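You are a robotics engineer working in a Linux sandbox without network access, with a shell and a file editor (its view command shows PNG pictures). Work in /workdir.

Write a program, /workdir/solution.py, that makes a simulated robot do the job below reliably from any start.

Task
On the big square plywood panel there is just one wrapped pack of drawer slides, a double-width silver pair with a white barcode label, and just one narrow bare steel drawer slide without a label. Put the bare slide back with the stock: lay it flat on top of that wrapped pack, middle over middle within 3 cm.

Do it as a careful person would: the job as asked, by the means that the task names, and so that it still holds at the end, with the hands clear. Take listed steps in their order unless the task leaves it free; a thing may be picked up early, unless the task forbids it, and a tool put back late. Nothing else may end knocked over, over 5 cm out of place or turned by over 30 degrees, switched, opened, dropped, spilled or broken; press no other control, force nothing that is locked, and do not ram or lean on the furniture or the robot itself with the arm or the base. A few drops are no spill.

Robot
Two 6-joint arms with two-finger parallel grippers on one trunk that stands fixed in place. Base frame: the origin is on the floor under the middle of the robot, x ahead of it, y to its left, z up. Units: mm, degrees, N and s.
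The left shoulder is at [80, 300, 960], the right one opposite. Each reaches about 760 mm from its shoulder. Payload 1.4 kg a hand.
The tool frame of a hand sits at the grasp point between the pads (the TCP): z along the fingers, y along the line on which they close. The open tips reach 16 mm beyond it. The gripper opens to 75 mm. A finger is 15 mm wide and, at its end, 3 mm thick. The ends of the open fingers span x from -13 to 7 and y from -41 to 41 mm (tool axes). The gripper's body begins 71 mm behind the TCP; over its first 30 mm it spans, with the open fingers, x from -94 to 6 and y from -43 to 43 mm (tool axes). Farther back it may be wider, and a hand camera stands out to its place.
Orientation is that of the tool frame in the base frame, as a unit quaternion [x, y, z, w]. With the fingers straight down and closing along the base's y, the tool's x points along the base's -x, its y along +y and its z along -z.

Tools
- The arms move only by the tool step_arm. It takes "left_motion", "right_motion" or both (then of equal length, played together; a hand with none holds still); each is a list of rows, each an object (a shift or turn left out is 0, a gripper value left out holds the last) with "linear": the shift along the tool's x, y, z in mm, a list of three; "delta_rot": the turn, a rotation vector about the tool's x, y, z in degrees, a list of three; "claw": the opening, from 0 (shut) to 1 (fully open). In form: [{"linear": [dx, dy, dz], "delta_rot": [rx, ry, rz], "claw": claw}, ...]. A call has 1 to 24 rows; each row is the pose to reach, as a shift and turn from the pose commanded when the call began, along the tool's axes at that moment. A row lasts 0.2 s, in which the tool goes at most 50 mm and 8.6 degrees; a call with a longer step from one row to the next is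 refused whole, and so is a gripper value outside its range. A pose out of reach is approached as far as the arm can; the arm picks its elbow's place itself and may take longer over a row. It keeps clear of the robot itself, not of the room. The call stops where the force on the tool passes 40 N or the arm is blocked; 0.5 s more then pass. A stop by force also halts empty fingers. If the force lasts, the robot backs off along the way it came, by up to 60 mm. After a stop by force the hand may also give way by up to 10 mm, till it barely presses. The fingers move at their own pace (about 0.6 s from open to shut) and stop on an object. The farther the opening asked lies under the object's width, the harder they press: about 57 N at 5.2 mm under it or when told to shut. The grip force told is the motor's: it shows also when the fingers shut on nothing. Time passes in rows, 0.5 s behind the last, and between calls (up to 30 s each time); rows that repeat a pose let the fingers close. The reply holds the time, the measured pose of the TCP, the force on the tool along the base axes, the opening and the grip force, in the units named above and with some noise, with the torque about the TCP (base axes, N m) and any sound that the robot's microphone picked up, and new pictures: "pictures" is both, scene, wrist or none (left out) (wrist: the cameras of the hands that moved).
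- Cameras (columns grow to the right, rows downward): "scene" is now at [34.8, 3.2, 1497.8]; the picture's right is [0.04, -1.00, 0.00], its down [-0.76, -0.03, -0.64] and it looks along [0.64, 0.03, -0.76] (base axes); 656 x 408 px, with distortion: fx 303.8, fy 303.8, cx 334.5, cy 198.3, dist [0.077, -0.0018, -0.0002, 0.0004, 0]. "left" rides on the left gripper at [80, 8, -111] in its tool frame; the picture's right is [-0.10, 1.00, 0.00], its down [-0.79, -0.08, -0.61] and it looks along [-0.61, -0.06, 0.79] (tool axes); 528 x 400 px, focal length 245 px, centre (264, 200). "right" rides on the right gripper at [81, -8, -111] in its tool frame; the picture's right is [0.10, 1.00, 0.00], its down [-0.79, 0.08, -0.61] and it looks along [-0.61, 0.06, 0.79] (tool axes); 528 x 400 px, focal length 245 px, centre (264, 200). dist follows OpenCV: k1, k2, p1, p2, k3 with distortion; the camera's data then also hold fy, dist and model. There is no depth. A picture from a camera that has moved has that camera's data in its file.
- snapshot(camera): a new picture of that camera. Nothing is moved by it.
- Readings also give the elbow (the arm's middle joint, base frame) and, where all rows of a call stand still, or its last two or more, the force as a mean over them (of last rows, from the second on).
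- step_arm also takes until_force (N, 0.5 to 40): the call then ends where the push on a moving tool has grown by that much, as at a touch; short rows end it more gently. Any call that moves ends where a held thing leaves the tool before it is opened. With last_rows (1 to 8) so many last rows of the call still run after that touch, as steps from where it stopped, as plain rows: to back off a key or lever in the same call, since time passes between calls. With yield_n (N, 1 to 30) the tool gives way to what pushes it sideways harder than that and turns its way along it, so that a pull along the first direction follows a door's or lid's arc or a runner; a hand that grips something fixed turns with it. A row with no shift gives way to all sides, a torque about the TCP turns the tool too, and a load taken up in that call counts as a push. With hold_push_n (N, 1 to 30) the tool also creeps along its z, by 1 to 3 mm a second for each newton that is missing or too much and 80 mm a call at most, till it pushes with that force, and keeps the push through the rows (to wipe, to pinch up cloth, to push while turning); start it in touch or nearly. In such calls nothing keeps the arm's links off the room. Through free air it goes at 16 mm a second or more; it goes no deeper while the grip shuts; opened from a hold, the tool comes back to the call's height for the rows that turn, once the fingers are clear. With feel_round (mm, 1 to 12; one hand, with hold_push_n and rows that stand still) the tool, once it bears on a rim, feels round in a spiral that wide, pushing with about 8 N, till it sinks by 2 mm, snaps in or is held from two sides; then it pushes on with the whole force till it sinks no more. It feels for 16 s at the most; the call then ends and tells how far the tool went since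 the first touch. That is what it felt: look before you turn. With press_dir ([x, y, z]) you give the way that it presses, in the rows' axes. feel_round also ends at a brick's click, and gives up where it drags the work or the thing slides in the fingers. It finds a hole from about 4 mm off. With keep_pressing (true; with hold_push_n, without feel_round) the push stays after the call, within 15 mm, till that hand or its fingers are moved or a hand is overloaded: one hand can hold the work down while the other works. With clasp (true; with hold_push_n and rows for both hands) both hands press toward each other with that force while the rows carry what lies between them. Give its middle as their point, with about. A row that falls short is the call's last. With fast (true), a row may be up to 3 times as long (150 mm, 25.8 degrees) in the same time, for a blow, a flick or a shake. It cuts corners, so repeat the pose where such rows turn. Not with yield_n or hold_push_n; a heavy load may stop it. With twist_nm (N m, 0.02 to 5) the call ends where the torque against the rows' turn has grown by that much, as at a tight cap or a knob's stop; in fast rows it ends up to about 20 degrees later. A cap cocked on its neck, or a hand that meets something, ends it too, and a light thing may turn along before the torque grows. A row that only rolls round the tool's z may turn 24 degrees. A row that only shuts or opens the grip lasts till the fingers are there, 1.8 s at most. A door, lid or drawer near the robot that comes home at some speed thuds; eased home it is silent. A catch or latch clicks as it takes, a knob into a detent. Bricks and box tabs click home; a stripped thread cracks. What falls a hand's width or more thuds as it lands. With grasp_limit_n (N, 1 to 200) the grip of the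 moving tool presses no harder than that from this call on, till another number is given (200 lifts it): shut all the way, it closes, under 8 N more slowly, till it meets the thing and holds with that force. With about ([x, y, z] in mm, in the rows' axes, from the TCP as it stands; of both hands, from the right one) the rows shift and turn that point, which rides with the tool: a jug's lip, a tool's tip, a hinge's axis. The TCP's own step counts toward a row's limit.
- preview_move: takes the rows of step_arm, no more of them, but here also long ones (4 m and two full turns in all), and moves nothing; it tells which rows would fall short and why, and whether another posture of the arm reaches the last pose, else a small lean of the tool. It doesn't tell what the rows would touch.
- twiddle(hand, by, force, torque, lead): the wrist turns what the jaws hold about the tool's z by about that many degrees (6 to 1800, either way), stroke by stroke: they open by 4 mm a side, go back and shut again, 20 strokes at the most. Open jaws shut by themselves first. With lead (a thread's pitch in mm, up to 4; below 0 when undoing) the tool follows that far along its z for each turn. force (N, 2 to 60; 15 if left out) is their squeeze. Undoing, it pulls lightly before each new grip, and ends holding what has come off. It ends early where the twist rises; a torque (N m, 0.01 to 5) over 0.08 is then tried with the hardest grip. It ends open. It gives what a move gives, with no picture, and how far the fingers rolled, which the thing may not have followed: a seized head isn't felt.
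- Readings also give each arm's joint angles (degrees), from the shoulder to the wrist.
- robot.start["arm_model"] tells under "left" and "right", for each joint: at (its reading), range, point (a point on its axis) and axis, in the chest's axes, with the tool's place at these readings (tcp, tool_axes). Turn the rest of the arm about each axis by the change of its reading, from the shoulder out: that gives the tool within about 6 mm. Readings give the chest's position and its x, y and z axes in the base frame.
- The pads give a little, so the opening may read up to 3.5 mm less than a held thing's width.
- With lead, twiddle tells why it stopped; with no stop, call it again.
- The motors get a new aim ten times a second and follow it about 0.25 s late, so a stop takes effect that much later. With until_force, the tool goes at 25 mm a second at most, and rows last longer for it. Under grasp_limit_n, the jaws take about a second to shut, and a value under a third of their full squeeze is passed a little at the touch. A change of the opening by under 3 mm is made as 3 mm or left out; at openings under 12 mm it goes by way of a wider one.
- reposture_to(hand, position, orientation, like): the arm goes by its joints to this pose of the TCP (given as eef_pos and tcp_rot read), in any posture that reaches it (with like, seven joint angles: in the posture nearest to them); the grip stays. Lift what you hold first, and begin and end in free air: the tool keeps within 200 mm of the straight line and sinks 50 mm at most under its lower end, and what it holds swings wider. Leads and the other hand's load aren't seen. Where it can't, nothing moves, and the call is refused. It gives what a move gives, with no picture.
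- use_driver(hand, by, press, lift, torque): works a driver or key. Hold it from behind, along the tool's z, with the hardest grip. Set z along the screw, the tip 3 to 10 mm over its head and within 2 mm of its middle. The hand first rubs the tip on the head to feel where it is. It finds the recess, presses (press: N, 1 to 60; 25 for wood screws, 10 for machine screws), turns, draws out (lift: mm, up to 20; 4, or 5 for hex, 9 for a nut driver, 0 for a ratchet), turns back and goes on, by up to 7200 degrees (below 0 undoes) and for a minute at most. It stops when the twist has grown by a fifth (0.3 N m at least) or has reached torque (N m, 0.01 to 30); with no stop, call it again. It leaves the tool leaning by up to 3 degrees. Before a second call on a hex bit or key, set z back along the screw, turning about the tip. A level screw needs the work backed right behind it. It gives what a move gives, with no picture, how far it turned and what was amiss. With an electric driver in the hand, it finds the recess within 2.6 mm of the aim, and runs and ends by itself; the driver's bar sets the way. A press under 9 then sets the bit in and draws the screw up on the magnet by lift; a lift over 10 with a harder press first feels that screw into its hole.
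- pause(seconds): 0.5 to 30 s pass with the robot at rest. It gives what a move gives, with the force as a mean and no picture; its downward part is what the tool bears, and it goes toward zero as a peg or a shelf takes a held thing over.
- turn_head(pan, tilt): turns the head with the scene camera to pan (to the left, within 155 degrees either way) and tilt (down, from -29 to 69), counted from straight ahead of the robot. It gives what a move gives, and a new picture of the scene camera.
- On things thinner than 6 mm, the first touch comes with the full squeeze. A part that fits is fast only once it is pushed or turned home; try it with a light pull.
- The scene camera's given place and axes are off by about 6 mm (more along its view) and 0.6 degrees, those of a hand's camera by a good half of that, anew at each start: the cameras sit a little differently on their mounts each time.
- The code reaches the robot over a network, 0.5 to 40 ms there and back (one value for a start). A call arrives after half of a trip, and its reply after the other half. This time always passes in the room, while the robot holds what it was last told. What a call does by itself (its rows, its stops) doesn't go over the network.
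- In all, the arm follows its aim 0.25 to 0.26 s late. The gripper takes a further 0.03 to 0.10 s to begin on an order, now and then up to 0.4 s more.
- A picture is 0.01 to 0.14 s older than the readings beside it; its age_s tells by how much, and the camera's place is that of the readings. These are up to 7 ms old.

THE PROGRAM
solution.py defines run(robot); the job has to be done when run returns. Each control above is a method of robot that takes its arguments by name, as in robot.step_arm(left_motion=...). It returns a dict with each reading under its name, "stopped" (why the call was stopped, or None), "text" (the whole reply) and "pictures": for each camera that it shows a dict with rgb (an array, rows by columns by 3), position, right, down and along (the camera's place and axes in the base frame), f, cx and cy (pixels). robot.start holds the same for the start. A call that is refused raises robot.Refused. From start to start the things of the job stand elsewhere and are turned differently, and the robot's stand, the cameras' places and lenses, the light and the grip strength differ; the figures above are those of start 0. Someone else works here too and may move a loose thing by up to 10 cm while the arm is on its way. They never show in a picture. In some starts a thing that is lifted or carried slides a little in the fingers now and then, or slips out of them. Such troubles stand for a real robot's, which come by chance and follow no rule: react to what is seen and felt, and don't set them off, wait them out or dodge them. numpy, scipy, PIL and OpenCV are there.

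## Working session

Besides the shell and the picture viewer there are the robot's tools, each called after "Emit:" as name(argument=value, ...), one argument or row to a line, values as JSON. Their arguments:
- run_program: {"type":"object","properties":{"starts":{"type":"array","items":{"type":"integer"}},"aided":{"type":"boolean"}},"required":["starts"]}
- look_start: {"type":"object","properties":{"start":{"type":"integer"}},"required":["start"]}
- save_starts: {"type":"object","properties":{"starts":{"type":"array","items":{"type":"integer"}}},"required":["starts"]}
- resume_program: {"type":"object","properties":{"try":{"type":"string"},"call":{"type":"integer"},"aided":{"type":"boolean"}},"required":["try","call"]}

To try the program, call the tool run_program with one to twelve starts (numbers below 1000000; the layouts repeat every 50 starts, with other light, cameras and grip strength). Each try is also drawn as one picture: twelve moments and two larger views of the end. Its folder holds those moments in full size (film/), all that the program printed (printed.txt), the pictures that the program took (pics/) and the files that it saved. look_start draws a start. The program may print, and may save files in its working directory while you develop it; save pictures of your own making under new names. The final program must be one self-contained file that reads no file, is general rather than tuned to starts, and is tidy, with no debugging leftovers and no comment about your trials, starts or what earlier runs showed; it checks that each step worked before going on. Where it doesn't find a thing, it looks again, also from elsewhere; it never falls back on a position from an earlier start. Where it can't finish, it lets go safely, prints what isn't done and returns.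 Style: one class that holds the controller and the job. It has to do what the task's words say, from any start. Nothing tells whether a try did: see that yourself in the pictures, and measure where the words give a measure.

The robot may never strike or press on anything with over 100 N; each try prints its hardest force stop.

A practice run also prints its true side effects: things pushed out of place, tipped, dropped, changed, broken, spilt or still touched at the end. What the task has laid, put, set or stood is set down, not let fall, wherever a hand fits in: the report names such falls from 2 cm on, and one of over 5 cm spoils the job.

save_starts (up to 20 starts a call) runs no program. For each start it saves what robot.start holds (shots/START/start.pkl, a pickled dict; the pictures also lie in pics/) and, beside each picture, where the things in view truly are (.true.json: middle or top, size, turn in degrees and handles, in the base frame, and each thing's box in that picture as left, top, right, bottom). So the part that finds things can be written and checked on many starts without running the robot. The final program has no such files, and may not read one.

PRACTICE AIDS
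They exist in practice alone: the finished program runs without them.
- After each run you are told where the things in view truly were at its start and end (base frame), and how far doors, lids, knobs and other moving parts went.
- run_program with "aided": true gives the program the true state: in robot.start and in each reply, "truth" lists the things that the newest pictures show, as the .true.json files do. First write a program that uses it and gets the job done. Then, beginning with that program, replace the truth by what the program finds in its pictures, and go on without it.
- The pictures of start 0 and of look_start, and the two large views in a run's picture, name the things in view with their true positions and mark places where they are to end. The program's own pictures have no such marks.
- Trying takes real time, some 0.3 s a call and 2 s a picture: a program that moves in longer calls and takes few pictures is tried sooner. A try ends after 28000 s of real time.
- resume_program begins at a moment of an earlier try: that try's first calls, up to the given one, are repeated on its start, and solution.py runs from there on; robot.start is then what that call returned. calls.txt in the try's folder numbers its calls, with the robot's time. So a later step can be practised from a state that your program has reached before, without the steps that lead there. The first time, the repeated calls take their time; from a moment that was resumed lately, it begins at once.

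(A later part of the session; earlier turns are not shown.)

```bash
cd /workdir/src; wc -l core.py see.py job.py dev.py; cat core.py
```

```text
  495 core.py
  303 see.py
  148 job.py
   53 dev.py
  999 total
"""Lay the bare drawer slide on top of the wrapped pack, middle over middle."""
import contextlib

import cv2
import numpy as np
from scipy import ndimage, stats
from scipy.spatial.transform import Rotation

# The work (mm).
PANEL_Z = 932.0
SLIDE_LENGTH, SLIDE_WIDTH, SLIDE_HEIGHT = 500.0, 45.0, 13.0
PACK_LENGTH, PACK_WIDTH, PACK_HEIGHT = 505.0, 93.0, 15.0
SLIDE_SIZE = np.array([SLIDE_LENGTH, SLIDE_WIDTH, SLIDE_HEIGHT])
PACK_SIZE = np.array([PACK_LENGTH, PACK_WIDTH, PACK_HEIGHT])
PACK_TOP = PANEL_Z + PACK_HEIGHT
SLIDE_WEIGHT = 5.4

# The arms (mm). Model joints: azimuth, shoulder, elbow, wrist pitch, wrist swing, roll.
SIDES = {"left": 1, "right": -1}
SHOULDER_OFFSET, UPPER_ARM, FOREARM, WRIST, HAND, TCP_OFFSET = 20.0, 264.0, 252.3, 73.8, 167.3, 44.3
JOINT_LOW = np.array([-140.0, -80.0, 10.0, -95.0, -84.0, -115.0])
JOINT_HIGH = np.array([140.0, 110.0, 155.0, 99.0, 84.0, 115.0])
JOINT_STIFFNESS = np.array([80.0, 80.0, 80.0, 10.0, 10.0, 10.0])
PARK_JOINTS = np.array([62.0, -8.0, 80.0, 80.0, 0.0, 30.0])
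# Outer corners of the gripper's body and of its camera, in the tool frame.
HAND_HULL = np.array([[x, y, -71.0] for x in (-94, 6) for y in (-46, 46)]
                     + [[102.0, y, -100.0] for y in (-28, 28)])
# Rods (from, to, radius) that enclose the fingers, the gripper's body and the camera.
HAND_LINKS = [([0, -25, 0], [0, 25, 0], 26), ([-15, -25, -40], [-15, 25, -40], 40),
              ([-44, -20, -85], [-44, 20, -85], 66), ([-44, 0, -100], [-44, 0, -167], 52),
              ([-20, 0, -150], [85, 0, -115], 32)]

# The job (mm, N, degrees).
HEAD_POSES = [(0, 48), (20, 44), (-20, 44), (0, 60), (8, 38), (-8, 54)]
HOVER = 42.0          # height of the fingertips for the last look before they go down
CARRY_HEIGHT = 46.0   # height of the carried slide over the pack
TRAILING = 0.02       # share of its way by which the soft arm stays behind
DRAG_PRESS = 6.0      # push of the fingertips on a slide that they draw along
DRAG_SPRING = 60.0    # most by which the soft arm may be bent for that push
DRAG_SLACK = 13.0     # way that the fingertips go before the slide follows
HOOK_BACK = 40.0      # how far behind its middle they go down to hook it
EDGE_MARGIN = 32.0    # least distance of its middle from the panel's front edge
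EASY_REACH = 515.0    # x up to which a hand can take it from straight above
GOOD_MISS = 21.0      # middle to middle, from which on it is laid again if a hand can take it
WORST_MISS = 26.0     # the most that counts as done, leaving room for the error of the camera
ROUNDS = 30


class SlideStacker:
    """Controller and job.

    The job goes in rounds: park the arms, find the slide and the pack, and do the next useful
    thing. A step that does not work out raises RuntimeError, and the next round looks afresh.

    A bar pose is (x, y, z, heading, roll, pitch): the slide's middle as it would lie flat, the
    height of its lowest long edge, and its turns. Roll tips it about that edge. A grip is
    (hand, lean, offset, width): the fingers close across the slide, leaning along it. With a
    width of 0 they are shut and empty, and the bar pose is that of their tips.
    """

    def __init__(self, robot):
        self.robot = robot
        self.reply = robot.start
        self.aim = {hand: self.tool_reading(hand) for hand in SIDES}  # commanded poses
        self.load = 0.0                    # weight that the command makes up for
        self.held = None                   # grip with which the slide is held
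        self.pack = None                   # bar pose
        self.slide = None                  # bar pose
        self.edge = None                   # the panel's front edge, x = offset + slope * y
        self.obstacles = np.zeros((0, 2))
        self.surveyed = None               # view of the last survey
        self.bare_pack = None              # view, pose and match of the pack with nothing on it
        self.sight_error = np.zeros(2)     # from the scene camera's places to those of the hands
        self.lay_error = np.zeros(2)       # how far off its aim the slide comes to lie
        self.flicker = 60                  # pixels that may change without anything having moved
        self.laid = False                  # whether the slide was last set down on the pack
        self.stalls = 0                    # rounds for which the slide has stayed where it is
        self.misses = 0                    # grips that missed it

    # ------------------------------------------------------------------ geometry

    @staticmethod
    def unit(heading):
        angle = np.radians(heading)
        return np.stack([np.cos(angle), np.sin(angle)], -1)

    @staticmethod
    def wrap(angle, period=360.0):
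        return (angle + period / 2) % period - period / 2

    @staticmethod
    def turn(axes, *angles):
        angles = np.stack(np.broadcast_arrays(*angles), -1)
        matrices = Rotation.from_euler(axes, angles.reshape(-1, len(axes)), degrees=True).as_matrix()
        return matrices.reshape(angles.shape[:-1] + (3, 3))

    @staticmethod
    def stack(*columns):
        return np.stack(np.broadcast_arrays(*columns), -1).astype(float)

    @staticmethod
    def arm_root(hand):
        return np.array([60.0, 300.0 * SIDES[hand], 960.0])

    def joints(self, hand, position, axes):
        """Inverse kinematics; gives the joints and the span from shoulder to wrist."""
        x, y, z = axes[..., 0], axes[..., 1], axes[..., 2]
        wrist = position - HAND * z - TCP_OFFSET * x - self.arm_root(hand)
        azimuth = np.arctan2(wrist[..., 1], wrist[..., 0])
        out = self.stack(np.cos(azimuth), np.sin(azimuth), 0)
        pitch = np.arctan2((z * out).sum(-1), z[..., 2]) % (2 * np.pi)
        reach = np.hypot(wrist[..., 0], wrist[..., 1]) - SHOULDER_OFFSET - WRIST * np.sin(pitch)
        rise = wrist[..., 2] - WRIST * np.cos(pitch)
        span = np.hypot(reach, rise)
        elbow = np.arccos(np.clip((span ** 2 - UPPER_ARM ** 2 - FOREARM ** 2) / (2 * UPPER_ARM * FOREARM),
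                                  -1, np.cos(np.radians(JOINT_LOW[2] + 2))))
        shoulder = np.arctan2(reach, rise) - np.arctan2(FOREARM * np.sin(elbow), UPPER_ARM + FOREARM * np.cos(elbow))
        swing = np.arcsin(np.clip(z[..., 1] * out[..., 0] - z[..., 0] * out[..., 1], -1, 1))
        swing_axis = out * np.cos(pitch)[..., None] - self.stack(0, 0, np.sin(pitch))
        roll = np.arctan2((y * swing_axis).sum(-1), (x * swing_axis).sum(-1))
        return np.degrees(self.stack(azimuth, shoulder, elbow, pitch - shoulder - elbow, swing, roll)), span

    def forward(self, hand, joints):
        azimuth, shoulder, elbow, bend, swing, roll = np.radians(joints)
        out = np.array([np.cos(azimuth), np.sin(azimuth), 0.0])

        def link(angle):
            return out * np.sin(angle) + [0.0, 0.0, np.cos(angle)]

        pitch = shoulder + elbow + bend
        wrist = (self.arm_root(hand) + SHOULDER_OFFSET * out + UPPER_ARM * link(shoulder)
                 + FOREARM * link(shoulder + elbow) + WRIST * link(pitch))
        z = link(pitch) * np.cos(swing) + np.array([-out[1], out[0], 0.0]) * np.sin(swing)
        swing_axis = link(pitch + np.pi / 2)
        x = swing_axis * np.cos(roll) - np.cross(z, swing_axis) * np.sin(roll)
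        return wrist + HAND * z + TCP_OFFSET * x, np.stack([x, np.cross(z, x), z], 1)

    def strain(self, hand, position, axes):
        """0 for an easy pose, 1 at the limit of the arm."""
        joints, span = self.joints(hand, position, axes)
        parts = [(span - 486) / 23, (joints[..., 3] - 85) / 12, (np.abs(joints[..., 5]) - 102) / 10,
                 (np.abs(joints[..., 4]) - 60) / 15, (joints[..., 2] - 135) / 15]
        return np.maximum(np.max(parts, 0), 0)

    def seat(self, lean, offset):
        """Place of the TCP in the slide's axes, from the middle of its underside."""
        cos, sin = np.cos(np.radians(lean)), np.sin(np.radians(lean))
        return self.stack(offset - 3 * cos - 11 * sin, 0, 16 * cos + np.maximum(7 * sin, -13 * sin))

    def underside(self, bar, width=SLIDE_WIDTH):
        """Axes of the slide, and the way from the point of a bar pose to the middle of its underside."""
        axes = self.turn("ZYX", bar[..., 3], bar[..., 5], bar[..., 4])
        flat = self.turn("Z", bar[..., 3])
        return axes, np.sign(bar[..., 4:5]) * width / 2 * (axes[..., 1] - flat[..., 1])

    def tool_pose(self, grip, bar):
        _, lean, offset, width = grip
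        axes, shift = self.underside(bar, width)
        position = bar[..., :3] + shift + (axes @ self.seat(lean, offset)[..., None])[..., 0]
        position[..., :2] += self.sight_error
        return position, axes @ self.turn("Y", 180.0 - lean)

    def bar_strain(self, grip, bar):
        return self.strain(grip[0], *self.tool_pose(grip, bar))

    def hand_bottom(self, grip, bar):
        position, axes = self.tool_pose(grip, bar)
        return position[..., 2] + (axes[..., 2, :] @ HAND_HULL.T).min(-1)

    def gap(self, bar, points, length=SLIDE_LENGTH, width=SLIDE_WIDTH):
        """Distance from a bar's outline to the nearest of the points."""
        if not len(points):
            return np.full(bar.shape[:-1], np.inf)
        away = points - bar[..., None, :2]
        along = np.abs((away * self.unit(bar[..., None, 3])).sum(-1)) - length / 2
        across = np.abs((away * self.unit(bar[..., None, 3] + 90)).sum(-1)) - width / 2
        return np.hypot(np.maximum(along, 0), np.maximum(across, 0)).min(-1)

    def outline(self, bar, length, width):
        grid = self.stack(np.linspace(-length / 2, length / 2, 21)[:, None], [-width / 2, 0, width / 2])
        return bar[:2] + grid.reshape(-1, 2) @ np.array([self.unit(bar[3]), self.unit(bar[3] + 90)])

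    def inside_edge(self, point):
        """How far a point lies behind the panel's front edge."""
        return point[..., 0] - self.edge[0] - self.edge[1] * point[..., 1]

    # ------------------------------------------------------------------ motion

    def tool_reading(self, hand):
        return (np.array(self.reply[hand + "_eef_pos"], float),
                Rotation.from_quat(self.reply[hand + "_tcp_rot"]).as_matrix())

    def bar_reading(self, grip, near):
        position, axes = self.tool_reading(grip[0])
        slide_axes = axes @ self.turn("Y", grip[1] - 180.0)
        heading, pitch, roll = Rotation.from_matrix(slide_axes).as_euler("ZYX", degrees=True)
        bar = np.array([0, 0, 0, near[3] + self.wrap(heading - near[3]), roll, pitch])
        bar[:3] = position - self.tool_pose(grip, bar)[0]
        return bar

    def motor_aim(self, hand, position, axes, load):
        """The command, within the joints' ranges, under which the soft arm bears a load at this pose."""
        joints = np.clip(self.joints(hand, position, axes)[0], JOINT_LOW, JOINT_HIGH)
        height = self.forward(hand, joints)[0][2]
        levers = np.array([self.forward(hand, joints + step)[0][2] - height for step in 0.01 * np.eye(6)])
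        sag = np.degrees(load * levers / 1000 / np.radians(0.01) / JOINT_STIFFNESS)
        return self.forward(hand, np.clip(joints + sag, JOINT_LOW, JOINT_HIGH))

    def play(self, hand, poses, step=30.0, claw=None, pictures=None, rest=0):
        """Run the tool through poses, at most step mm a row."""
        rows, last = [], self.aim[hand]
        for position, axes in poses:
            turn = Rotation.from_matrix(last[1].T @ axes).as_rotvec(degrees=True)
            count = int(max(np.linalg.norm(position - last[0]) / step, np.linalg.norm(turn) / min(step / 4, 7.5))) + 1
            rows += [(last[0] + (position - last[0]) * part,
                      last[1] @ Rotation.from_rotvec(turn * part, degrees=True).as_matrix())
                     for part in np.arange(1, count + 1) / count]
            last = (position, axes)
        rows += [last] * rest
        for first in range(0, len(rows), 24):
            origin, frame = self.aim[hand]
            chunk = rows[first:first + 24]
            motion = [{"linear": (frame.T @ (position - origin)).tolist(),
                       "delta_rot": Rotation.from_matrix(frame.T @ axes).as_rotvec(degrees=True).tolist(),
                       **({} if claw is None else {"claw": claw})} for position, axes in chunk]
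            wanted = {"pictures": pictures} if pictures and first + 24 >= len(rows) else {}
            self.reply = self.robot.step_arm(**{hand + "_motion": motion}, **wanted)
            self.aim[hand] = chunk[-1]
            if self.reply["stopped"] or "out of reach" in self.reply["text"]:
                self.aim[hand] = self.tool_reading(hand)
            if self.reply["stopped"]:
                raise RuntimeError(self.reply["stopped"])

    def transit(self, hand, joints, **options):
        """Move the empty hand by its joints, high over the panel."""
        start = self.joints(hand, *self.aim[hand])[0]
        count = int(np.abs(joints - start).sum() / 9) + 2
        floor = min(self.aim[hand][0][2], self.forward(hand, joints)[0][2])
        poses = []
        for part in np.arange(1, count + 1) / count:
            position, axes = self.forward(hand, start + (joints - start) * part)
            if part < 1:
                position[2] = max(position[2], min(floor + 300 * min(part, 1 - part), PANEL_Z + 125))
            poses.append(self.motor_aim(hand, position, axes, 0.0))
        self.play(hand, poses, step=45.0, **options)

    def withdraw(self, hand, rise):
        """Draw the fingers up and out along themselves."""
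        position, axes = self.aim[hand]
        away = np.array([0, 0, 1.0]) - axes[:, 2]
        self.play(hand, [self.motor_aim(hand, position + height * away / away[2], axes, 0.0)
                         for height in np.linspace(0, rise, 5)[1:]], step=12.0)

    def park(self, hand):
        """Take a hand to its place beside the trunk, out of the camera's view."""
        side = SIDES[hand]
        joints = PARK_JOINTS * [side, 1, 1, 1, side, side]
        home = self.forward(hand, joints)
        if np.linalg.norm(home[0] - self.aim[hand][0]) < 5:
            return
        for _ in range(3):
            height = self.tool_reading(hand)[0][2] - PANEL_Z
            if height < 45:
                self.withdraw(hand, 70 - height)
        self.transit(hand, joints)
        with contextlib.suppress(self.robot.Refused):
            self.reply = self.robot.reposture_to(hand=hand, position=home[0].tolist(),
                                                 orientation=Rotation.from_matrix(home[1]).as_quat().tolist(),
                                                 like=self.reply[hand + "_joint angles"])
            self.aim[hand] = home

    def move(self, grip, bars, load=0.0, step=12.0, **options):
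        """Take the hand through bar poses, while the load that it makes up for goes over to load."""
        bars = np.atleast_2d(bars)
        loads = np.linspace(self.load, load, min(len(bars), 3) + 1)[1:]
        poses = [self.motor_aim(grip[0], *self.tool_pose(grip, bar), loads[min(index, len(loads) - 1)])
                 for index, bar in enumerate(bars)]
        self.load = load
        self.play(grip[0], poses, step=step, **options)

    def settle(self, grip, bar, load=0.0, **options):
        """Go to a bar pose and take out the error that the readings show; gives the trim used."""
        self.move(grip, bar, load)
        trim = np.clip(bar - self.bar_reading(grip, bar), [-15, -15, -15, -4, -4, -4], [15, 15, 15, 4, 4, 4])
        self.move(grip, bar + trim, load, **options)
        return trim

    def touch_down(self, grip, bar, **options):
        """Lower the hand till it lags behind its command, so that it rests lightly on what is below."""
        bar = bar.copy()
        self.move(grip, bar + [0, 0, 8, 0, 0, 0], self.load, step=30.0 if self.load else 10.0)
        bar[2] -= 6
        give = 4 + 0.012 * np.linalg.norm(bar[:2] - self.arm_root(grip[0])[:2])
        for _ in range(5):
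            self.move(grip, bar, -1.0, step=8.0)
            lag = self.bar_reading(grip, bar)[2] - bar[2]
            if lag > give:
                bar[2] += lag - give
                self.move(grip, bar, -1.0, step=8.0, **options)
                return bar
            bar[2] -= max(give - lag + 2, 7)
        raise RuntimeError("nothing was felt under the hand")

    def set_fingers(self, hand, opening, **options):
        self.play(hand, [self.aim[hand]], claw=opening / 75.0, **options)

    def holding(self, hand):
        return SLIDE_WIDTH / 2 < self.reply[hand + "_grip_width"] < SLIDE_WIDTH + 4

    # ------------------------------------------------------------------ planning

    def grasp_options(self, grip, spots, heading):
        """Cost and roll of the best way to take a slide that lies at each of the spots."""
        rolls = np.array([0, -4, 4, -8, 8, -11, 11])
        bars = self.stack(spots[:, None, 0], spots[:, None, 1], PANEL_Z, heading, rolls, 0)
        strain = self.bar_strain(grip, bars)
        above = np.min([self.bar_strain(grip, bars + [0, 0, HOVER, 0, extra, 0]) for extra in (-14, 0, 14)], 0)
        cost = 25 * strain ** 2 + 8 * above ** 2 + 0.004 * grip[1] ** 2
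        cost += (0.25 + self.misses) * rolls ** 2 + 60 * (np.abs(rolls) > 8)
        cost[(strain > 1) | (above > 1.2)] = np.inf
        palms = spots + grip[2] * self.unit(heading)
        fingers = palms[:, None] + self.stack([-12, 12, -12, 12], [-41, -41, 41, 41]) @ self.turn("Z", -heading)[:2, :2]
        on_pack = self.pack_gap(palms[:, None]) + self.pack_gap(spots[:, None]) == 0
        cost[(self.pack_gap(fingers) < 8) & ~on_pack] = np.inf
        cost[self.gap(self.stack(*palms.T, 0, heading), self.obstacles, 200, 100) < 10] = np.inf
        return cost.min(1), rolls[cost.argmin(1)]

    def laying_option(self, grip, heading):
        """Cost and bar pose of the best way to lay the slide on the pack: in line, and little tipped."""
        skew, roll, short = np.meshgrid([0, -4, 4, -15, 15, -30, 30, -50, 50, -70, 70, 90],
                                        np.arange(-68, 69, 2), [0, 6, 12], indexing="ij")
        final = heading + self.wrap(self.pack[3] + skew - heading, 180)
        toward = self.arm_root(grip[0])[:2] - self.pack[:2]
        middle = self.pack[:2] + TRAILING * (self.pack - self.slide)[:2] - self.lay_error
        spot = middle + short[..., None] * toward / np.linalg.norm(toward)
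        bars = self.stack(spot[..., 0], spot[..., 1], PACK_TOP, final, roll, 0)
        strain = self.bar_strain(grip, bars)
        cost = (0.7 * np.abs(roll) + 1.2 * np.maximum(np.abs(roll) - 50, 0) + 4 * np.abs(skew)
                + 2.5 * short + 30 * strain ** 2)
        cost[(strain > 1) | (self.hand_bottom(grip, bars) < PACK_TOP + 6)] = np.inf
        best = np.unravel_index(cost.argmin(), cost.shape)
        return cost[best], bars[best]

    def grips(self, offsets=(0,)):
        for hand in SIDES:
            for heading in self.slide[3] + np.array([0, 180]):
                for lean in range(-30, 36, 5):
                    for offset in offsets:
                        yield (hand, lean, offset, SLIDE_WIDTH), self.wrap(heading)

    def free_spots(self):
        """Places on the panel to which the slide can be moved straight, without turning it."""
        along, across = np.meshgrid(np.arange(-340, 341, 20), [0, -20, -40, -70, -110, 15, 50], indexing="ij")
        heading = self.slide[3]
        inward = self.unit(heading + 90) * np.sign(self.unit(heading + 90)[0])
        moves = along.reshape(-1, 1) * self.unit(heading) + across.reshape(-1, 1) * inward
        ways = self.slide[:2] + moves[:, None] * np.linspace(0.2, 1, 5)[:, None]
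        bars = self.stack(ways[..., 0], ways[..., 1], 0, heading, 0, 0)
        things = np.vstack([self.obstacles, self.outline(self.pack, PACK_LENGTH + 40, PACK_WIDTH + 8)])
        free = self.gap(bars, things).min(1) >= min(25, self.gap(self.slide, things) - 1)
        free &= self.inside_edge(ways[:, -1]) >= min(45, self.inside_edge(self.slide) - 3)
        free &= (np.linalg.norm(moves, axis=1) > 25) & (self.clearance(bars[:, -1]) > 12)
        effort = 0.03 * np.abs(along) + 0.1 * np.abs(across)
        return ways[free, -1], effort.ravel()[free]

    def plan(self):
        """Action, grip, start and goal that lay the slide, or first shift it to where that is easier; or None."""
        spots, effort = self.free_spots()
        spots = np.vstack([self.slide[:2], spots])
        worth = np.full(len(spots), np.inf)
        flat = self.slide[2] == PACK_TOP or self.clearance(self.slide) > 0
        best = (np.inf, None)
        for grip, heading in self.grips():
            laying, goal = self.laying_option(grip, heading)
            if np.isfinite(laying):
                taking, rolls = self.grasp_options(grip, spots, heading)
                worth = np.minimum(worth, taking + laying)
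                if flat and taking[0] + laying < best[0]:
                    start = self.stack(*self.slide[:3], heading, rolls[0], 0)
                    best = (taking[0] + laying, (self.lay, grip, start, goal))
        worth[1:] += effort + 22
        useful = np.r_[0, 1 + np.flatnonzero(worth[1:] < best[0])]
        if len(useful) > 1:
            for grip, heading in self.grips((0, -60, 60, -110, 110, -160, 160, -195, 195, -225, 225)):
                if np.isinf(self.grasp_options(grip, spots[:1], heading)[0][0]):
                    continue
                taking, rolls = self.grasp_options(grip, spots[useful], heading)
                cost = worth[useful] + 0.5 * (taking + taking[0]) + 0.02 * abs(grip[2])
                pick = 1 + cost[1:].argmin()
                if cost[pick] < best[0]:
                    start = self.stack(*self.slide[:3], heading, rolls[0], 0)
                    goal = self.stack(*spots[useful[pick]], PANEL_Z, heading, rolls[pick], 0)
                    best = (cost[pick], (self.shift, grip, start, goal))
        return best[1]

    def tipped(self, grip, bars):
        """The way through bars with the least roll that keeps it in reach; the first and last roll stay.

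        Roll costs most at the start, so that the elbow bends a little all along. Its friction then
        helps to bear the load.
        """
        rolls = np.arange(-80, 81, 1.0)
        grid = np.repeat(bars[:, None], len(rolls), 1)
        grid[..., 4] = rolls
        strain = self.bar_strain(grip, grid)
        cost = 60 * strain ** 2 + np.linspace(5, 0.05, len(bars))[:, None] * np.abs(rolls)
        bend = 0.2 * (rolls[:, None] - rolls) ** 2
        total, choices = 0.2 * (rolls - bars[0, 4]) ** 2, []
        for row in cost[1:]:
            choices.append((total + bend).argmin(1))
            total = (total + bend).min(1) + row
        index = [np.abs(rolls - bars[-1, 4]).argmin()]
        for choice in reversed(choices):
            index.insert(0, choice[index[0]])
        way = bars.copy()
        way[1:-1, 4] = rolls[index[1:-1]]
        return way, strain[np.arange(len(bars)), index].max()

    def route(self, grip, start, goal):
        """Bar poses that lift the slide and carry it over the goal, clear of what stands about."""
        robot_parts = np.array([[150.0, y] for y in range(-400, 401, 50)])
        things = np.vstack([self.obstacles, robot_parts])
        lifted, above = self.off_edge(start), self.hover(grip, goal, CARRY_HEIGHT)
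        lifted[2] = above[2]
        along = self.unit(start[3]) * ((goal - start)[:2] @ self.unit(start[3]))
        best = (np.inf, None)
        for shift in ((goal - lifted)[:2] / 2, along, (goal - lifted)[:2] - along):
            for turned in (0.5, 0.0, 1.0):
                via = lifted + self.stack(*shift, 0, turned * (goal - start)[3], 0, 0)
                corners = np.array([start, lifted, via, above])
                length = np.r_[0, np.cumsum(np.linalg.norm(np.diff(corners, axis=0) * [1, 1, 2, 4, 0, 0], axis=1) + 1)]
                marks = np.linspace(0, length[-1], int(length[-1] / 17) + 2)
                way, strain = self.tipped(grip, np.array([np.interp(marks, length, column) for column in corners.T]).T)
                cost = (5 * max(70 - self.gap(way, things).min(), 0) + 200 * max(strain - 1, 0)
                        + 0.05 * length[-1] + 0.1 * np.abs(way[:, 4]).mean())
                if cost < best[0]:
                    best = (cost, way)
        return best[1]

    def off_edge(self, bar):
        """The bar pose moved in from the panel's edge, so that a slide that slips there stays on the panel."""
        return bar + [np.clip(55 - self.inside_edge(bar), 0, 25), 0, 0, 0, 0, 0]

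    def hover(self, grip, bar, height):
        """The pose that high over a bar pose, rolled as far as the arm needs."""
        bars = bar + self.stack(0, 0, height, 0, np.arange(-16, 17, 2), 0)
        return bars[(self.bar_strain(grip, bars) ** 2 + 0.04 * np.abs(bars[:, 4] - bar[4])).argmin()]

    def pointer(self, tips):
        """Grip and first bar pose with which the shut fingers best follow these places, or None."""
        skew, roll = np.meshgrid([0, -15, 15, -30, 30, -45, 45], np.arange(-66, 67, 3), indexing="ij")
        best = (np.inf, None)
        for (hand, lean, offset, _), heading in self.grips():
            grip = (hand, lean, offset, 0.0)
            bars = self.stack(*tips.T, heading + skew[..., None], roll[..., None], 0)
            first = bars[..., 0, :]
            above = np.min([self.bar_strain(grip, first + [0, 0, HOVER, 0, extra, 0]) for extra in (-14, 0, 14)], 0)
            strain = np.maximum(self.bar_strain(grip, bars).max(-1), above - 0.2)
            cost = 60 * strain ** 2 + np.abs(roll) + 0.03 * skew ** 2 + 0.01 * lean ** 2
            cost[(strain > 1) | (self.hand_bottom(grip, first) < tips[0, 2] - 8)] = np.inf
            pick = np.unravel_index(cost.argmin(), cost.shape)
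            if cost[pick] < best[0]:
                best = (cost[pick], (grip, first[pick]))
        return best[1]

    def drag_holds(self, forward):
        """Where the fingertips can start to draw the slide forward, and how far past its middle they then are.

        They hook behind a slide that may lean on the pack and press on the top of a free one. Where
        the one has not moved it, they try the other.
        """
        holds = [(self.slide[:3] + [0, 0, SLIDE_HEIGHT], DRAG_SLACK)]
        behind = self.slide[:2] - HOOK_BACK * forward
        if (self.clearance(self.slide) < 8) != (self.stalls % 2):
            if self.pack_gap((behind + 6 * self.unit(np.arange(0, 360, 45)))[:, None]).max() == 0:
                holds.insert(0, (np.r_[behind, PACK_TOP], -SLIDE_WIDTH / 2))
            elif self.pack_gap(np.linspace(behind, self.slide[:2], 5)) > 10:
                holds.insert(0, (np.r_[behind, PANEL_Z], -SLIDE_WIDTH / 2))
        return holds

    def drag_way(self):
        """The move across itself that brings the slide nearer to an arm and clear of the pack, or None."""
        lengths = np.r_[0, np.arange(10, 131, 5), -np.arange(10, 131, 5)]
        moves = lengths[:, None] * self.unit(self.slide[3] + 90)
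        ways = self.slide[:2] + moves[:, None] * np.linspace(0.2, 1, 5)[:, None]
        bars = self.stack(ways[..., 0], ways[..., 1], 0, self.slide[3], 0, 0)
        ends, room = ways[:, -1], self.clearance(bars)
        cost = (np.maximum(ends[:, 0] - EASY_REACH, 0) + 0.5 * np.maximum(50 - self.inside_edge(ends), 0)
                + 3 * np.maximum(45 - room[:, -1], 0) + 0.1 * np.abs(lengths))
        allowed = (self.inside_edge(ends) >= EDGE_MARGIN) & (self.gap(bars, self.obstacles).min(1) > 15)
        allowed &= room.min(1) >= min(room[0, 0], 15)
        if self.slide[2] < PACK_TOP and room[0, 0] == 0:
            allowed &= self.pack_gap(ways[:, :1]) > self.pack_gap(ways[0, :1])
        cost[1:][~allowed[1:]] = np.inf
        return moves[cost.argmin()] if cost.argmin() else None
```

```bash
cd /workdir/src; cat see.py
```

```text
    # ------------------------------------------------------------------ seeing

    @staticmethod
    def sample(picture, image, points):
        """Values of an image at the places where points of the room show in it; 0 outside."""
        away = points - np.asarray(picture["position"])
        depth = np.maximum(away @ picture["along"], 1.0)
        x, y = away @ picture["right"] / depth, away @ picture["down"] / depth
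        k1, k2, p1, p2, k3 = picture.get("dist", [0.0] * 5)
        square = np.minimum(x * x + y * y, 4.0)
        gain = 1 + square * (k1 + square * (k2 + square * k3))
        column = picture["cx"] + picture["f"] * (x * gain + 2 * p1 * x * y + p2 * (square + 2 * x * x))
        row = picture["cy"] + picture.get("fy", picture["f"]) * (y * gain + 2 * p2 * x * y + p1 * (square + 2 * y * y))
        return ndimage.map_coordinates(image, [row, column], order=1)

    @staticmethod
    def rays(picture):
        """Unit direction of each pixel in the base frame."""
        height, width = picture["rgb"].shape[:2]
        pixels = np.dstack(np.meshgrid(np.arange(width), np.arange(height))).astype(float)
        lens = np.array([[picture["f"], 0, picture["cx"]], [0, picture["fy"], picture["cy"]], [0, 0, 1]])
        flat = cv2.undistortPoints(pixels.reshape(-1, 1, 2), lens, np.array(picture["dist"], float))
        rays = flat.reshape(height, width, 2) @ np.array([picture["right"], picture["down"]]) + picture["along"]
        return rays / np.linalg.norm(rays, axis=-1, keepdims=True)

    @staticmethod
    def ground(view, z):
        """Where each pixel's ray meets the level z."""
        return view["position"] + view["rays"] * (z - view["position"][2]) / np.minimum(view["rays"][..., 2:], -0.01)

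    def covered(self, view, bar, size, margin):
        """Pixels in which a box at a bar pose shows."""
        axes, shift = self.underside(bar)
        origin = (view["position"] - bar[:3] - shift) @ axes - [0, 0, size[2] / 2]
        rays = view["rays"] @ axes + 1e-9
        first, second = ((side * (size / 2 + margin) - origin) / rays for side in (-1, 1))
        return np.minimum(first, second).max(-1) < np.maximum(first, second).min(-1)

    def behind_arms(self, view):
        """Pixels that the arms may hide, from a chain of balls along each."""
        hidden = np.zeros(view["rays"].shape[:2], bool)
        for hand in SIDES:
            position, axes = self.tool_reading(hand)
            azimuth, *bends = self.joints(hand, position, axes)[0][:4]
            frame = self.turn("ZY", azimuth, sum(bends))
            swing = position + axes @ [-TCP_OFFSET, 0, -HAND]
            wrist = swing - WRIST * frame[:, 2]
            elbow = np.array(self.reply[hand + "_elbow"], float)
            bend = elbow + 0.3 * (wrist - elbow) + [0, 0, 55]
            links = [(self.arm_root(hand), elbow, 70), (elbow, bend, 72), (bend, wrist + [0, 0, 15], 52),
                     (elbow + frame @ [0, 25, 0] + [0, 0, 60], elbow - frame @ [0, 25, 0] + [0, 0, 60], 62),
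                     (wrist, swing, 60), (swing, swing - 70 * frame[:, 0], 50)]
            links += [(position + axes @ start, position + axes @ end, radius) for start, end, radius in HAND_LINKS]
            for start, end, radius in links:
                for centre in np.linspace(start, end, int(np.linalg.norm(end - start) / radius * 1.6) + 2):
                    away = centre - view["position"]
                    hidden |= view["rays"] @ away > np.sqrt(max(away @ away - radius ** 2, 0))
        return hidden

    def read_scene(self):
        """The newest scene picture with, per pixel, its brightness against the plywood and its
        evidence for steel: 1 for steel, -1 for wood, 0 where it is dark or hidden."""
        view = dict(self.reply["pictures"]["scene"])
        view["position"] = np.array(view["position"], float)
        view["rays"] = self.rays(view)
        view["open"] = ~self.behind_arms(view)
        rgb = cv2.GaussianBlur(view["rgb"].astype(np.float32), (0, 0), 0.6) + 6
        light, blue = np.log(rgb).mean(-1), np.log(rgb[..., 2] / rgb[..., 0])
        x, y, _ = np.moveaxis(self.ground(view, PANEL_Z), -1, 0)
        middle = view["open"] & (np.abs(x - 690) < 160) & (np.abs(y + 60) < 360)
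        if middle.sum() < 300:
            raise RuntimeError("the panel is not in view")
        blue -= np.quantile(blue[middle], 0.4)
        view["light"] = light - np.median(light[middle & (blue < 0.02)])
        view["detail"] = light - cv2.GaussianBlur(light, (0, 0), 1.5)
        samples = blue[middle & (blue > 0.1) & (view["light"] > -1)]
        contrast = np.clip(np.median(samples), 0.14, 0.35) if len(samples) > 100 else 0.2
        steel = np.clip((blue / contrast - 0.52) / 0.35, -1, 1)
        glare = (rgb.min(-1) > 240) & (view["light"] > 0.15)
        steel[glare] = np.maximum(steel[glare], 0.4)
        view["steel"] = steel * np.clip((view["light"] + 1.6) / 0.4, 0, 1) * view["open"]
        self.edge = self.edge or self.find_edge(view)
        view["panel"] = view["open"] & (self.inside_edge(self.ground(view, PANEL_Z)) > 0)
        view["steel"] *= view["panel"]
        return view

    def search(self, view, evidence, size):
        """Rough bar pose at which a flat box of this size gathers the most evidence."""
        cell = 5.0
        x, y = np.meshgrid(np.arange(150, 1150, cell), np.arange(-750, 750, cell), indexing="ij")
        plan = self.sample(view, evidence, self.stack(x, y, PANEL_Z + size[2] / 2)).astype(np.float32)
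        offsets = self.stack(*np.meshgrid(*[np.arange(-55, 56) * cell] * 2, indexing="ij"))
        best = (-np.inf, None)
        for heading in np.arange(0, 180, 3.0):
            outside = np.maximum(np.abs(offsets @ self.unit(heading)) - size[0] / 2,
                                 np.abs(offsets @ self.unit(heading + 90)) - size[1] / 2 - 5)
            kernel = (outside < 0) - 0.6 * ((outside >= 0) & (outside < 12))
            score = cv2.filter2D(plan, -1, kernel.astype(np.float32), borderType=cv2.BORDER_CONSTANT)
            score[x > 950] = -np.inf
            peak = np.unravel_index(score.argmax(), score.shape)
            if score[peak] > best[0]:
                best = (score[peak], self.stack(x[peak], y[peak], PANEL_Z, heading, 0, 0))
        return best[1]

    def refine(self, bar, card, score, reach):
        """Shift and turn a bar pose, coarse to fine, till the points of a card that rides with it score best."""
        start = bar
        for _ in range(12):
            steps = np.stack(np.meshgrid(*[np.linspace(-reach, reach, 5)] * 3), -1).reshape(-1, 3)
            spots = bar[:2] + steps[:, :2] @ np.array([self.unit(bar[3]), self.unit(bar[3] + 90)])
            bars = self.stack(*spots.T, bar[2], bar[3] + steps[:, 2] / 5, bar[4], bar[5])
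            drift = np.linalg.norm((bars - start)[:, :4] * [1, 1, 0, 3], axis=1)
            best = (score(bars[:, None, :3] + card @ self.turn("Z", -bars[:, 3])) - 6e-5 * drift).argmax()
            bar = bars[best]
            if np.abs(steps[best]).max() < reach:
                reach *= 0.4
            if reach < 0.6:
                break
        return bar

    def fit(self, view, evidence, bar, size, reach=12.0):
        """The bar pose at which a box's outline holds the evidence and its rim holds none, and the mean inside."""
        ends = size[0] / 2 + np.arange(-19.5, 48, 3.0)
        along = np.r_[-ends[::-1], np.linspace(-1, 1, 30) * (size[0] / 2 - 30), ends]
        card = self.stack(along[:, None], np.arange(-100, 101, 2.5), size[2] / 2)
        rays = bar[:3] + card @ self.turn("Z", -bar[3]) - view["position"]
        sight = {"position": view["position"], "rays": rays}
        inside, near = (self.covered(sight, bar, size, margin) for margin in (0.0, np.array([18, 9, 0])))
        area = np.gradient(along)[:, None] * near
        weights = (np.where(inside, area, -area) / area[inside].sum())[near]
        card = card[near]
        floor = np.where(weights > 0, -np.inf, -1)

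        def score(points):
            return np.maximum(self.sample(view, evidence, points), floor) @ weights

        bar = self.refine(bar, card, score, reach)
        points = bar[:3] + card @ self.turn("Z", -bar[3])
        seen = self.sample(view, view["panel"].astype(float), points) @ np.maximum(weights, 0)
        return bar, self.sample(view, evidence, points) @ np.maximum(weights, 0) / max(seen, 0.5)

    def follow_pack(self, view, bar):
        """The pose near a bar pose at which the pack's outline and detail are most as when it was bare, and how much."""
        before, pose, _ = self.bare_pack
        card = self.stack(np.linspace(-265, 265, 60)[:, None], np.arange(-64, 65, 3.0), PACK_HEIGHT - 3).reshape(-1, 3)
        detail, steel = (self.sample(before, before[name], pose[:3] + card @ self.turn("Z", -pose[3]))
                         for name in ("detail", "steel"))
        shown = self.sample(view, view["open"].astype(float), bar[:3] + card @ self.turn("Z", -bar[3])) > 0.9
        marks, outline = shown & (np.abs(detail) > 0.04), shown & (np.abs(steel) < 0.7)
        if min(marks.sum(), outline.sum()) < 30:
            return bar, 0.0

        def likeness(points):
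            errors = ((self.sample(view, view["detail"], points[..., marks, :]) - detail[marks]) / 0.04,
                      (self.sample(view, view["steel"], points[..., outline, :]) - steel[outline]) / 0.4)
            return np.mean([np.exp(-error ** 2).mean(-1) for error in errors], 0)

        bar = self.refine(bar, card, likeness, 5.0)
        return bar, likeness(bar[:3] + card @ self.turn("Z", -bar[3]))

    def slide_evidence(self, view):
        """Evidence for the slide: steel beside the pack and, on the pack, detail that it did not show when bare."""
        evidence = view["steel"].copy()
        on_pack = self.covered(view, self.pack, PACK_SIZE, 2.0)
        evidence[on_pack] = -0.5
        if self.bare_pack is not None:
            before, pose, _ = self.bare_pack
            points = (self.ground(view, PACK_TOP - 3) - self.pack[:3]) @ self.turn("Z", self.pack[3] - pose[3])
            change = np.abs(view["detail"] - self.sample(before, before["detail"], points + pose[:3]))
            change = ndimage.grey_closing(cv2.GaussianBlur(change, (0, 0), 0.7), 7)[on_pack]
            level = max(0.03, 0.5 * np.quantile(change[view["open"][on_pack]], 0.75))
            evidence[on_pack] = np.clip(2 * (change / level - 1), -0.6, 1)
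        return evidence * view["open"]

    def find_edge(self, view):
        """Line of the panel's front edge, where the dark below gives way to plywood."""
        x, y = np.meshgrid(np.arange(220.0, 720.0), np.arange(-520.0, 330.0, 10))
        points = self.stack(x, y, PANEL_Z)
        light, steel = (self.sample(view, view[name], points) for name in ("light", "steel"))
        wood = ndimage.minimum_filter1d(((light > -0.5) & (steel < -0.3)).astype(int), 12, origin=-6)
        rows, first = np.arange(len(x)), wood.argmax(1)
        clean = (first > 14) & (light[rows, first - 14] < -0.7) & (steel[rows, first - 14] < 0.5)
        if clean.sum() < 10:
            raise RuntimeError("the panel's edge was not found")
        slope, offset = stats.siegelslopes(x[rows, first][clean], y[clean, 0])
        return offset, slope

    def find_obstacles(self, view):
        """Points of the other things that stand on the panel."""
        points = self.ground(view, PANEL_Z + 25)
        other = view["open"] & ((view["steel"] > 0.5) | (view["light"] < -0.9))
        other &= (self.inside_edge(points) > 40) & (points[..., 0] < 900) & (np.abs(points[..., 1]) < 700)
        other &= ~self.covered(view, self.slide, SLIDE_SIZE, 14) & ~self.covered(view, self.pack, PACK_SIZE, 14)
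        other = ndimage.binary_opening(other, np.ones((4, 4)))
        return np.unique(np.round(points[other][:, :2] / 15), axis=0) * 15

    def pack_gap(self, points):
        """Distance from the pack's outline to the nearest of the points."""
        return self.gap(self.pack, points, PACK_LENGTH, PACK_WIDTH)

    def clearance(self, bars):
        """Distance between the pack and a slide at each bar pose."""
        return self.gap(bars, self.outline(self.pack, PACK_LENGTH, PACK_WIDTH))

    def locate(self, view):
        """Find the pack and the slide in a view of the whole panel."""
        pack, likeness = self.follow_pack(view, self.pack) if self.bare_pack else (None, 0.0)
        self.like = likeness
        if likeness < 0.35 or self.fit(view, view["steel"], pack, PACK_SIZE, reach=0.5)[1] < self.bare_pack[2] - 0.05:
            pack, match = self.fit(view, view["steel"], self.search(view, view["steel"], PACK_SIZE), PACK_SIZE)
            if match < 0.5:
                raise RuntimeError("the pack was not found")
            if self.bare_pack:
                pack[3] = self.pack[3] + self.wrap(pack[3] - self.pack[3], 180)
                trials = [pack + [*(aside * self.unit(pack[3] + 90)), 0, 0, 0, 0] for aside in range(-24, 25, 8)]
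                followed, likeness = max((self.follow_pack(view, bar) for bar in trials), key=lambda pair: pair[1])
                pack = followed if likeness > 0.35 else pack
        self.pack = pack
        evidence = self.slide_evidence(view)
        slide, match = self.fit(view, evidence, self.search(view, evidence, SLIDE_SIZE), SLIDE_SIZE)
        sight = (slide[:3] - view["position"]) / (PANEL_Z - view["position"][2])
        raised = slide + self.stack(*(sight * PACK_HEIGHT), 0, 0, 0)
        if self.pack_gap(raised[None, :2]) == 0:
            evidence[(evidence < -0.6) & ~self.covered(view, pack, PACK_SIZE, 6.0)] *= 3
            slide, match = self.fit(view, evidence, raised, SLIDE_SIZE, reach=20.0)
        elif self.clearance(slide) == 0:
            slide[:2] = (slide[:2] + raised[:2]) / 2
        if match < 0.25:
            raise RuntimeError("the slide was not found")
        self.match = match
        stayed = self.slide is not None and np.linalg.norm((slide - self.slide)[:2]) < 7
        self.stalls = self.stalls + 1 if stayed else 0
        self.slide = slide
        if self.bare_pack is None or self.clearance(slide) > 30:
            self.bare_pack = (view, pack, self.fit(view, view["steel"], pack, PACK_SIZE, reach=0.5)[1])
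        self.obstacles = self.find_obstacles(view)
        self.surveyed = view

    def survey(self):
        """Look at the panel with the arms out of the way, in other directions too; whether both things were found."""
        for hand in SIDES:
            self.park(hand)
        for pan, tilt in 2 * HEAD_POSES:
            self.reply = self.robot.turn_head(pan=pan, tilt=tilt)
            try:
                self.locate(self.read_scene())
                return True
            except RuntimeError as problem:
                print("Looking again:", problem)
        return False

    def disturbed(self, carried=None):
        """Whether steel has come or gone since the survey, other than by the slide's being carried to a bar pose."""
        view = self.read_scene()
        points = self.ground(view, PANEL_Z)
        flipped = view["steel"] * self.surveyed["steel"] < -0.5
        flipped &= (points[..., 0] < 1000) & (np.abs(points[..., 1]) < 650)
        for hand in SIDES:
            position, axes = self.tool_reading(hand)
            flipped &= np.linalg.norm((points - position + 50 * axes[:, 2])[..., :2], axis=-1) > 130
        if carried is not None:
            flipped &= ~np.where(view["steel"] > 0, self.covered(view, carried, SLIDE_SIZE, 45.0),
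                                 self.covered(view, self.slide, SLIDE_SIZE, 15.0))
        count = ndimage.binary_opening(flipped, np.ones((3, 3))).sum()
        self.count = count
        if count <= self.flicker:
            return False
        self.flicker *= 2
        return True

    def sight_slide(self, hand, spot):
        """Measure with the hand camera how far across the slide lies from where the scene camera put it.

        The slide shows as two bands rich in edges, with a plain middle and plain ground outside.
        At the pack, whose slides look the same, it is sought only near the last measure.
        """
        picture = self.reply["pictures"][hand]
        light = np.log(cv2.GaussianBlur(picture["rgb"].astype(np.float32), (0, 0), 0.7).mean(-1) + 12)
        heading = self.slide[3] + 180 * (self.unit(self.slide[3]) @ self.aim[hand][1][:2, 0] > 0)
        along = np.arange(-60.0, 50.0, 2)
        along = along[np.abs(along + (spot - self.slide[:2]) @ self.unit(heading)) < SLIDE_LENGTH / 2 - 20]
        across = np.arange(-75.0, 75.1, 0.5)
        side = self.unit(heading + 90)
        offsets = np.arange(-32.0, 32.5, 0.5)
        if self.pack_gap(spot[None]) < SLIDE_WIDTH / 2 + 10:
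            offsets = self.sight_error @ side + np.arange(-13.0, 13.5, 0.5)
        best = (0.4, None)
        for skew in np.arange(-7, 7.5, 1.0):
            x, y = np.moveaxis(spot + along[:, None, None] * self.unit(heading + skew) + across[:, None] * side, -1, 0)
            strip = self.sample(picture, light, self.stack(x, y, self.slide[2] + SLIDE_HEIGHT - 2))
            edges = np.tanh(np.abs(np.median(np.gradient(strip, axis=1), 0)) / 0.035)
            for scale in np.arange(0.85, 1.2, 0.04):
                def band(low, high):
                    return np.interp(offsets[:, None] + scale * np.linspace(low, high, 20), across, edges).mean(1)

                rails = np.array([band(-24, -12), band(12, 24)])
                score = rails.min(0) + 0.5 * rails.mean(0) - band(-8, 8) - 0.4 * (band(-34, -27) + band(27, 34))
                if score.max() > best[0]:
                    best = (score.max(), offsets[score.argmax()])
        self.match = best[0]
        if best[1] is not None:
            self.sight_error += (best[1] - self.sight_error @ side) * side
```

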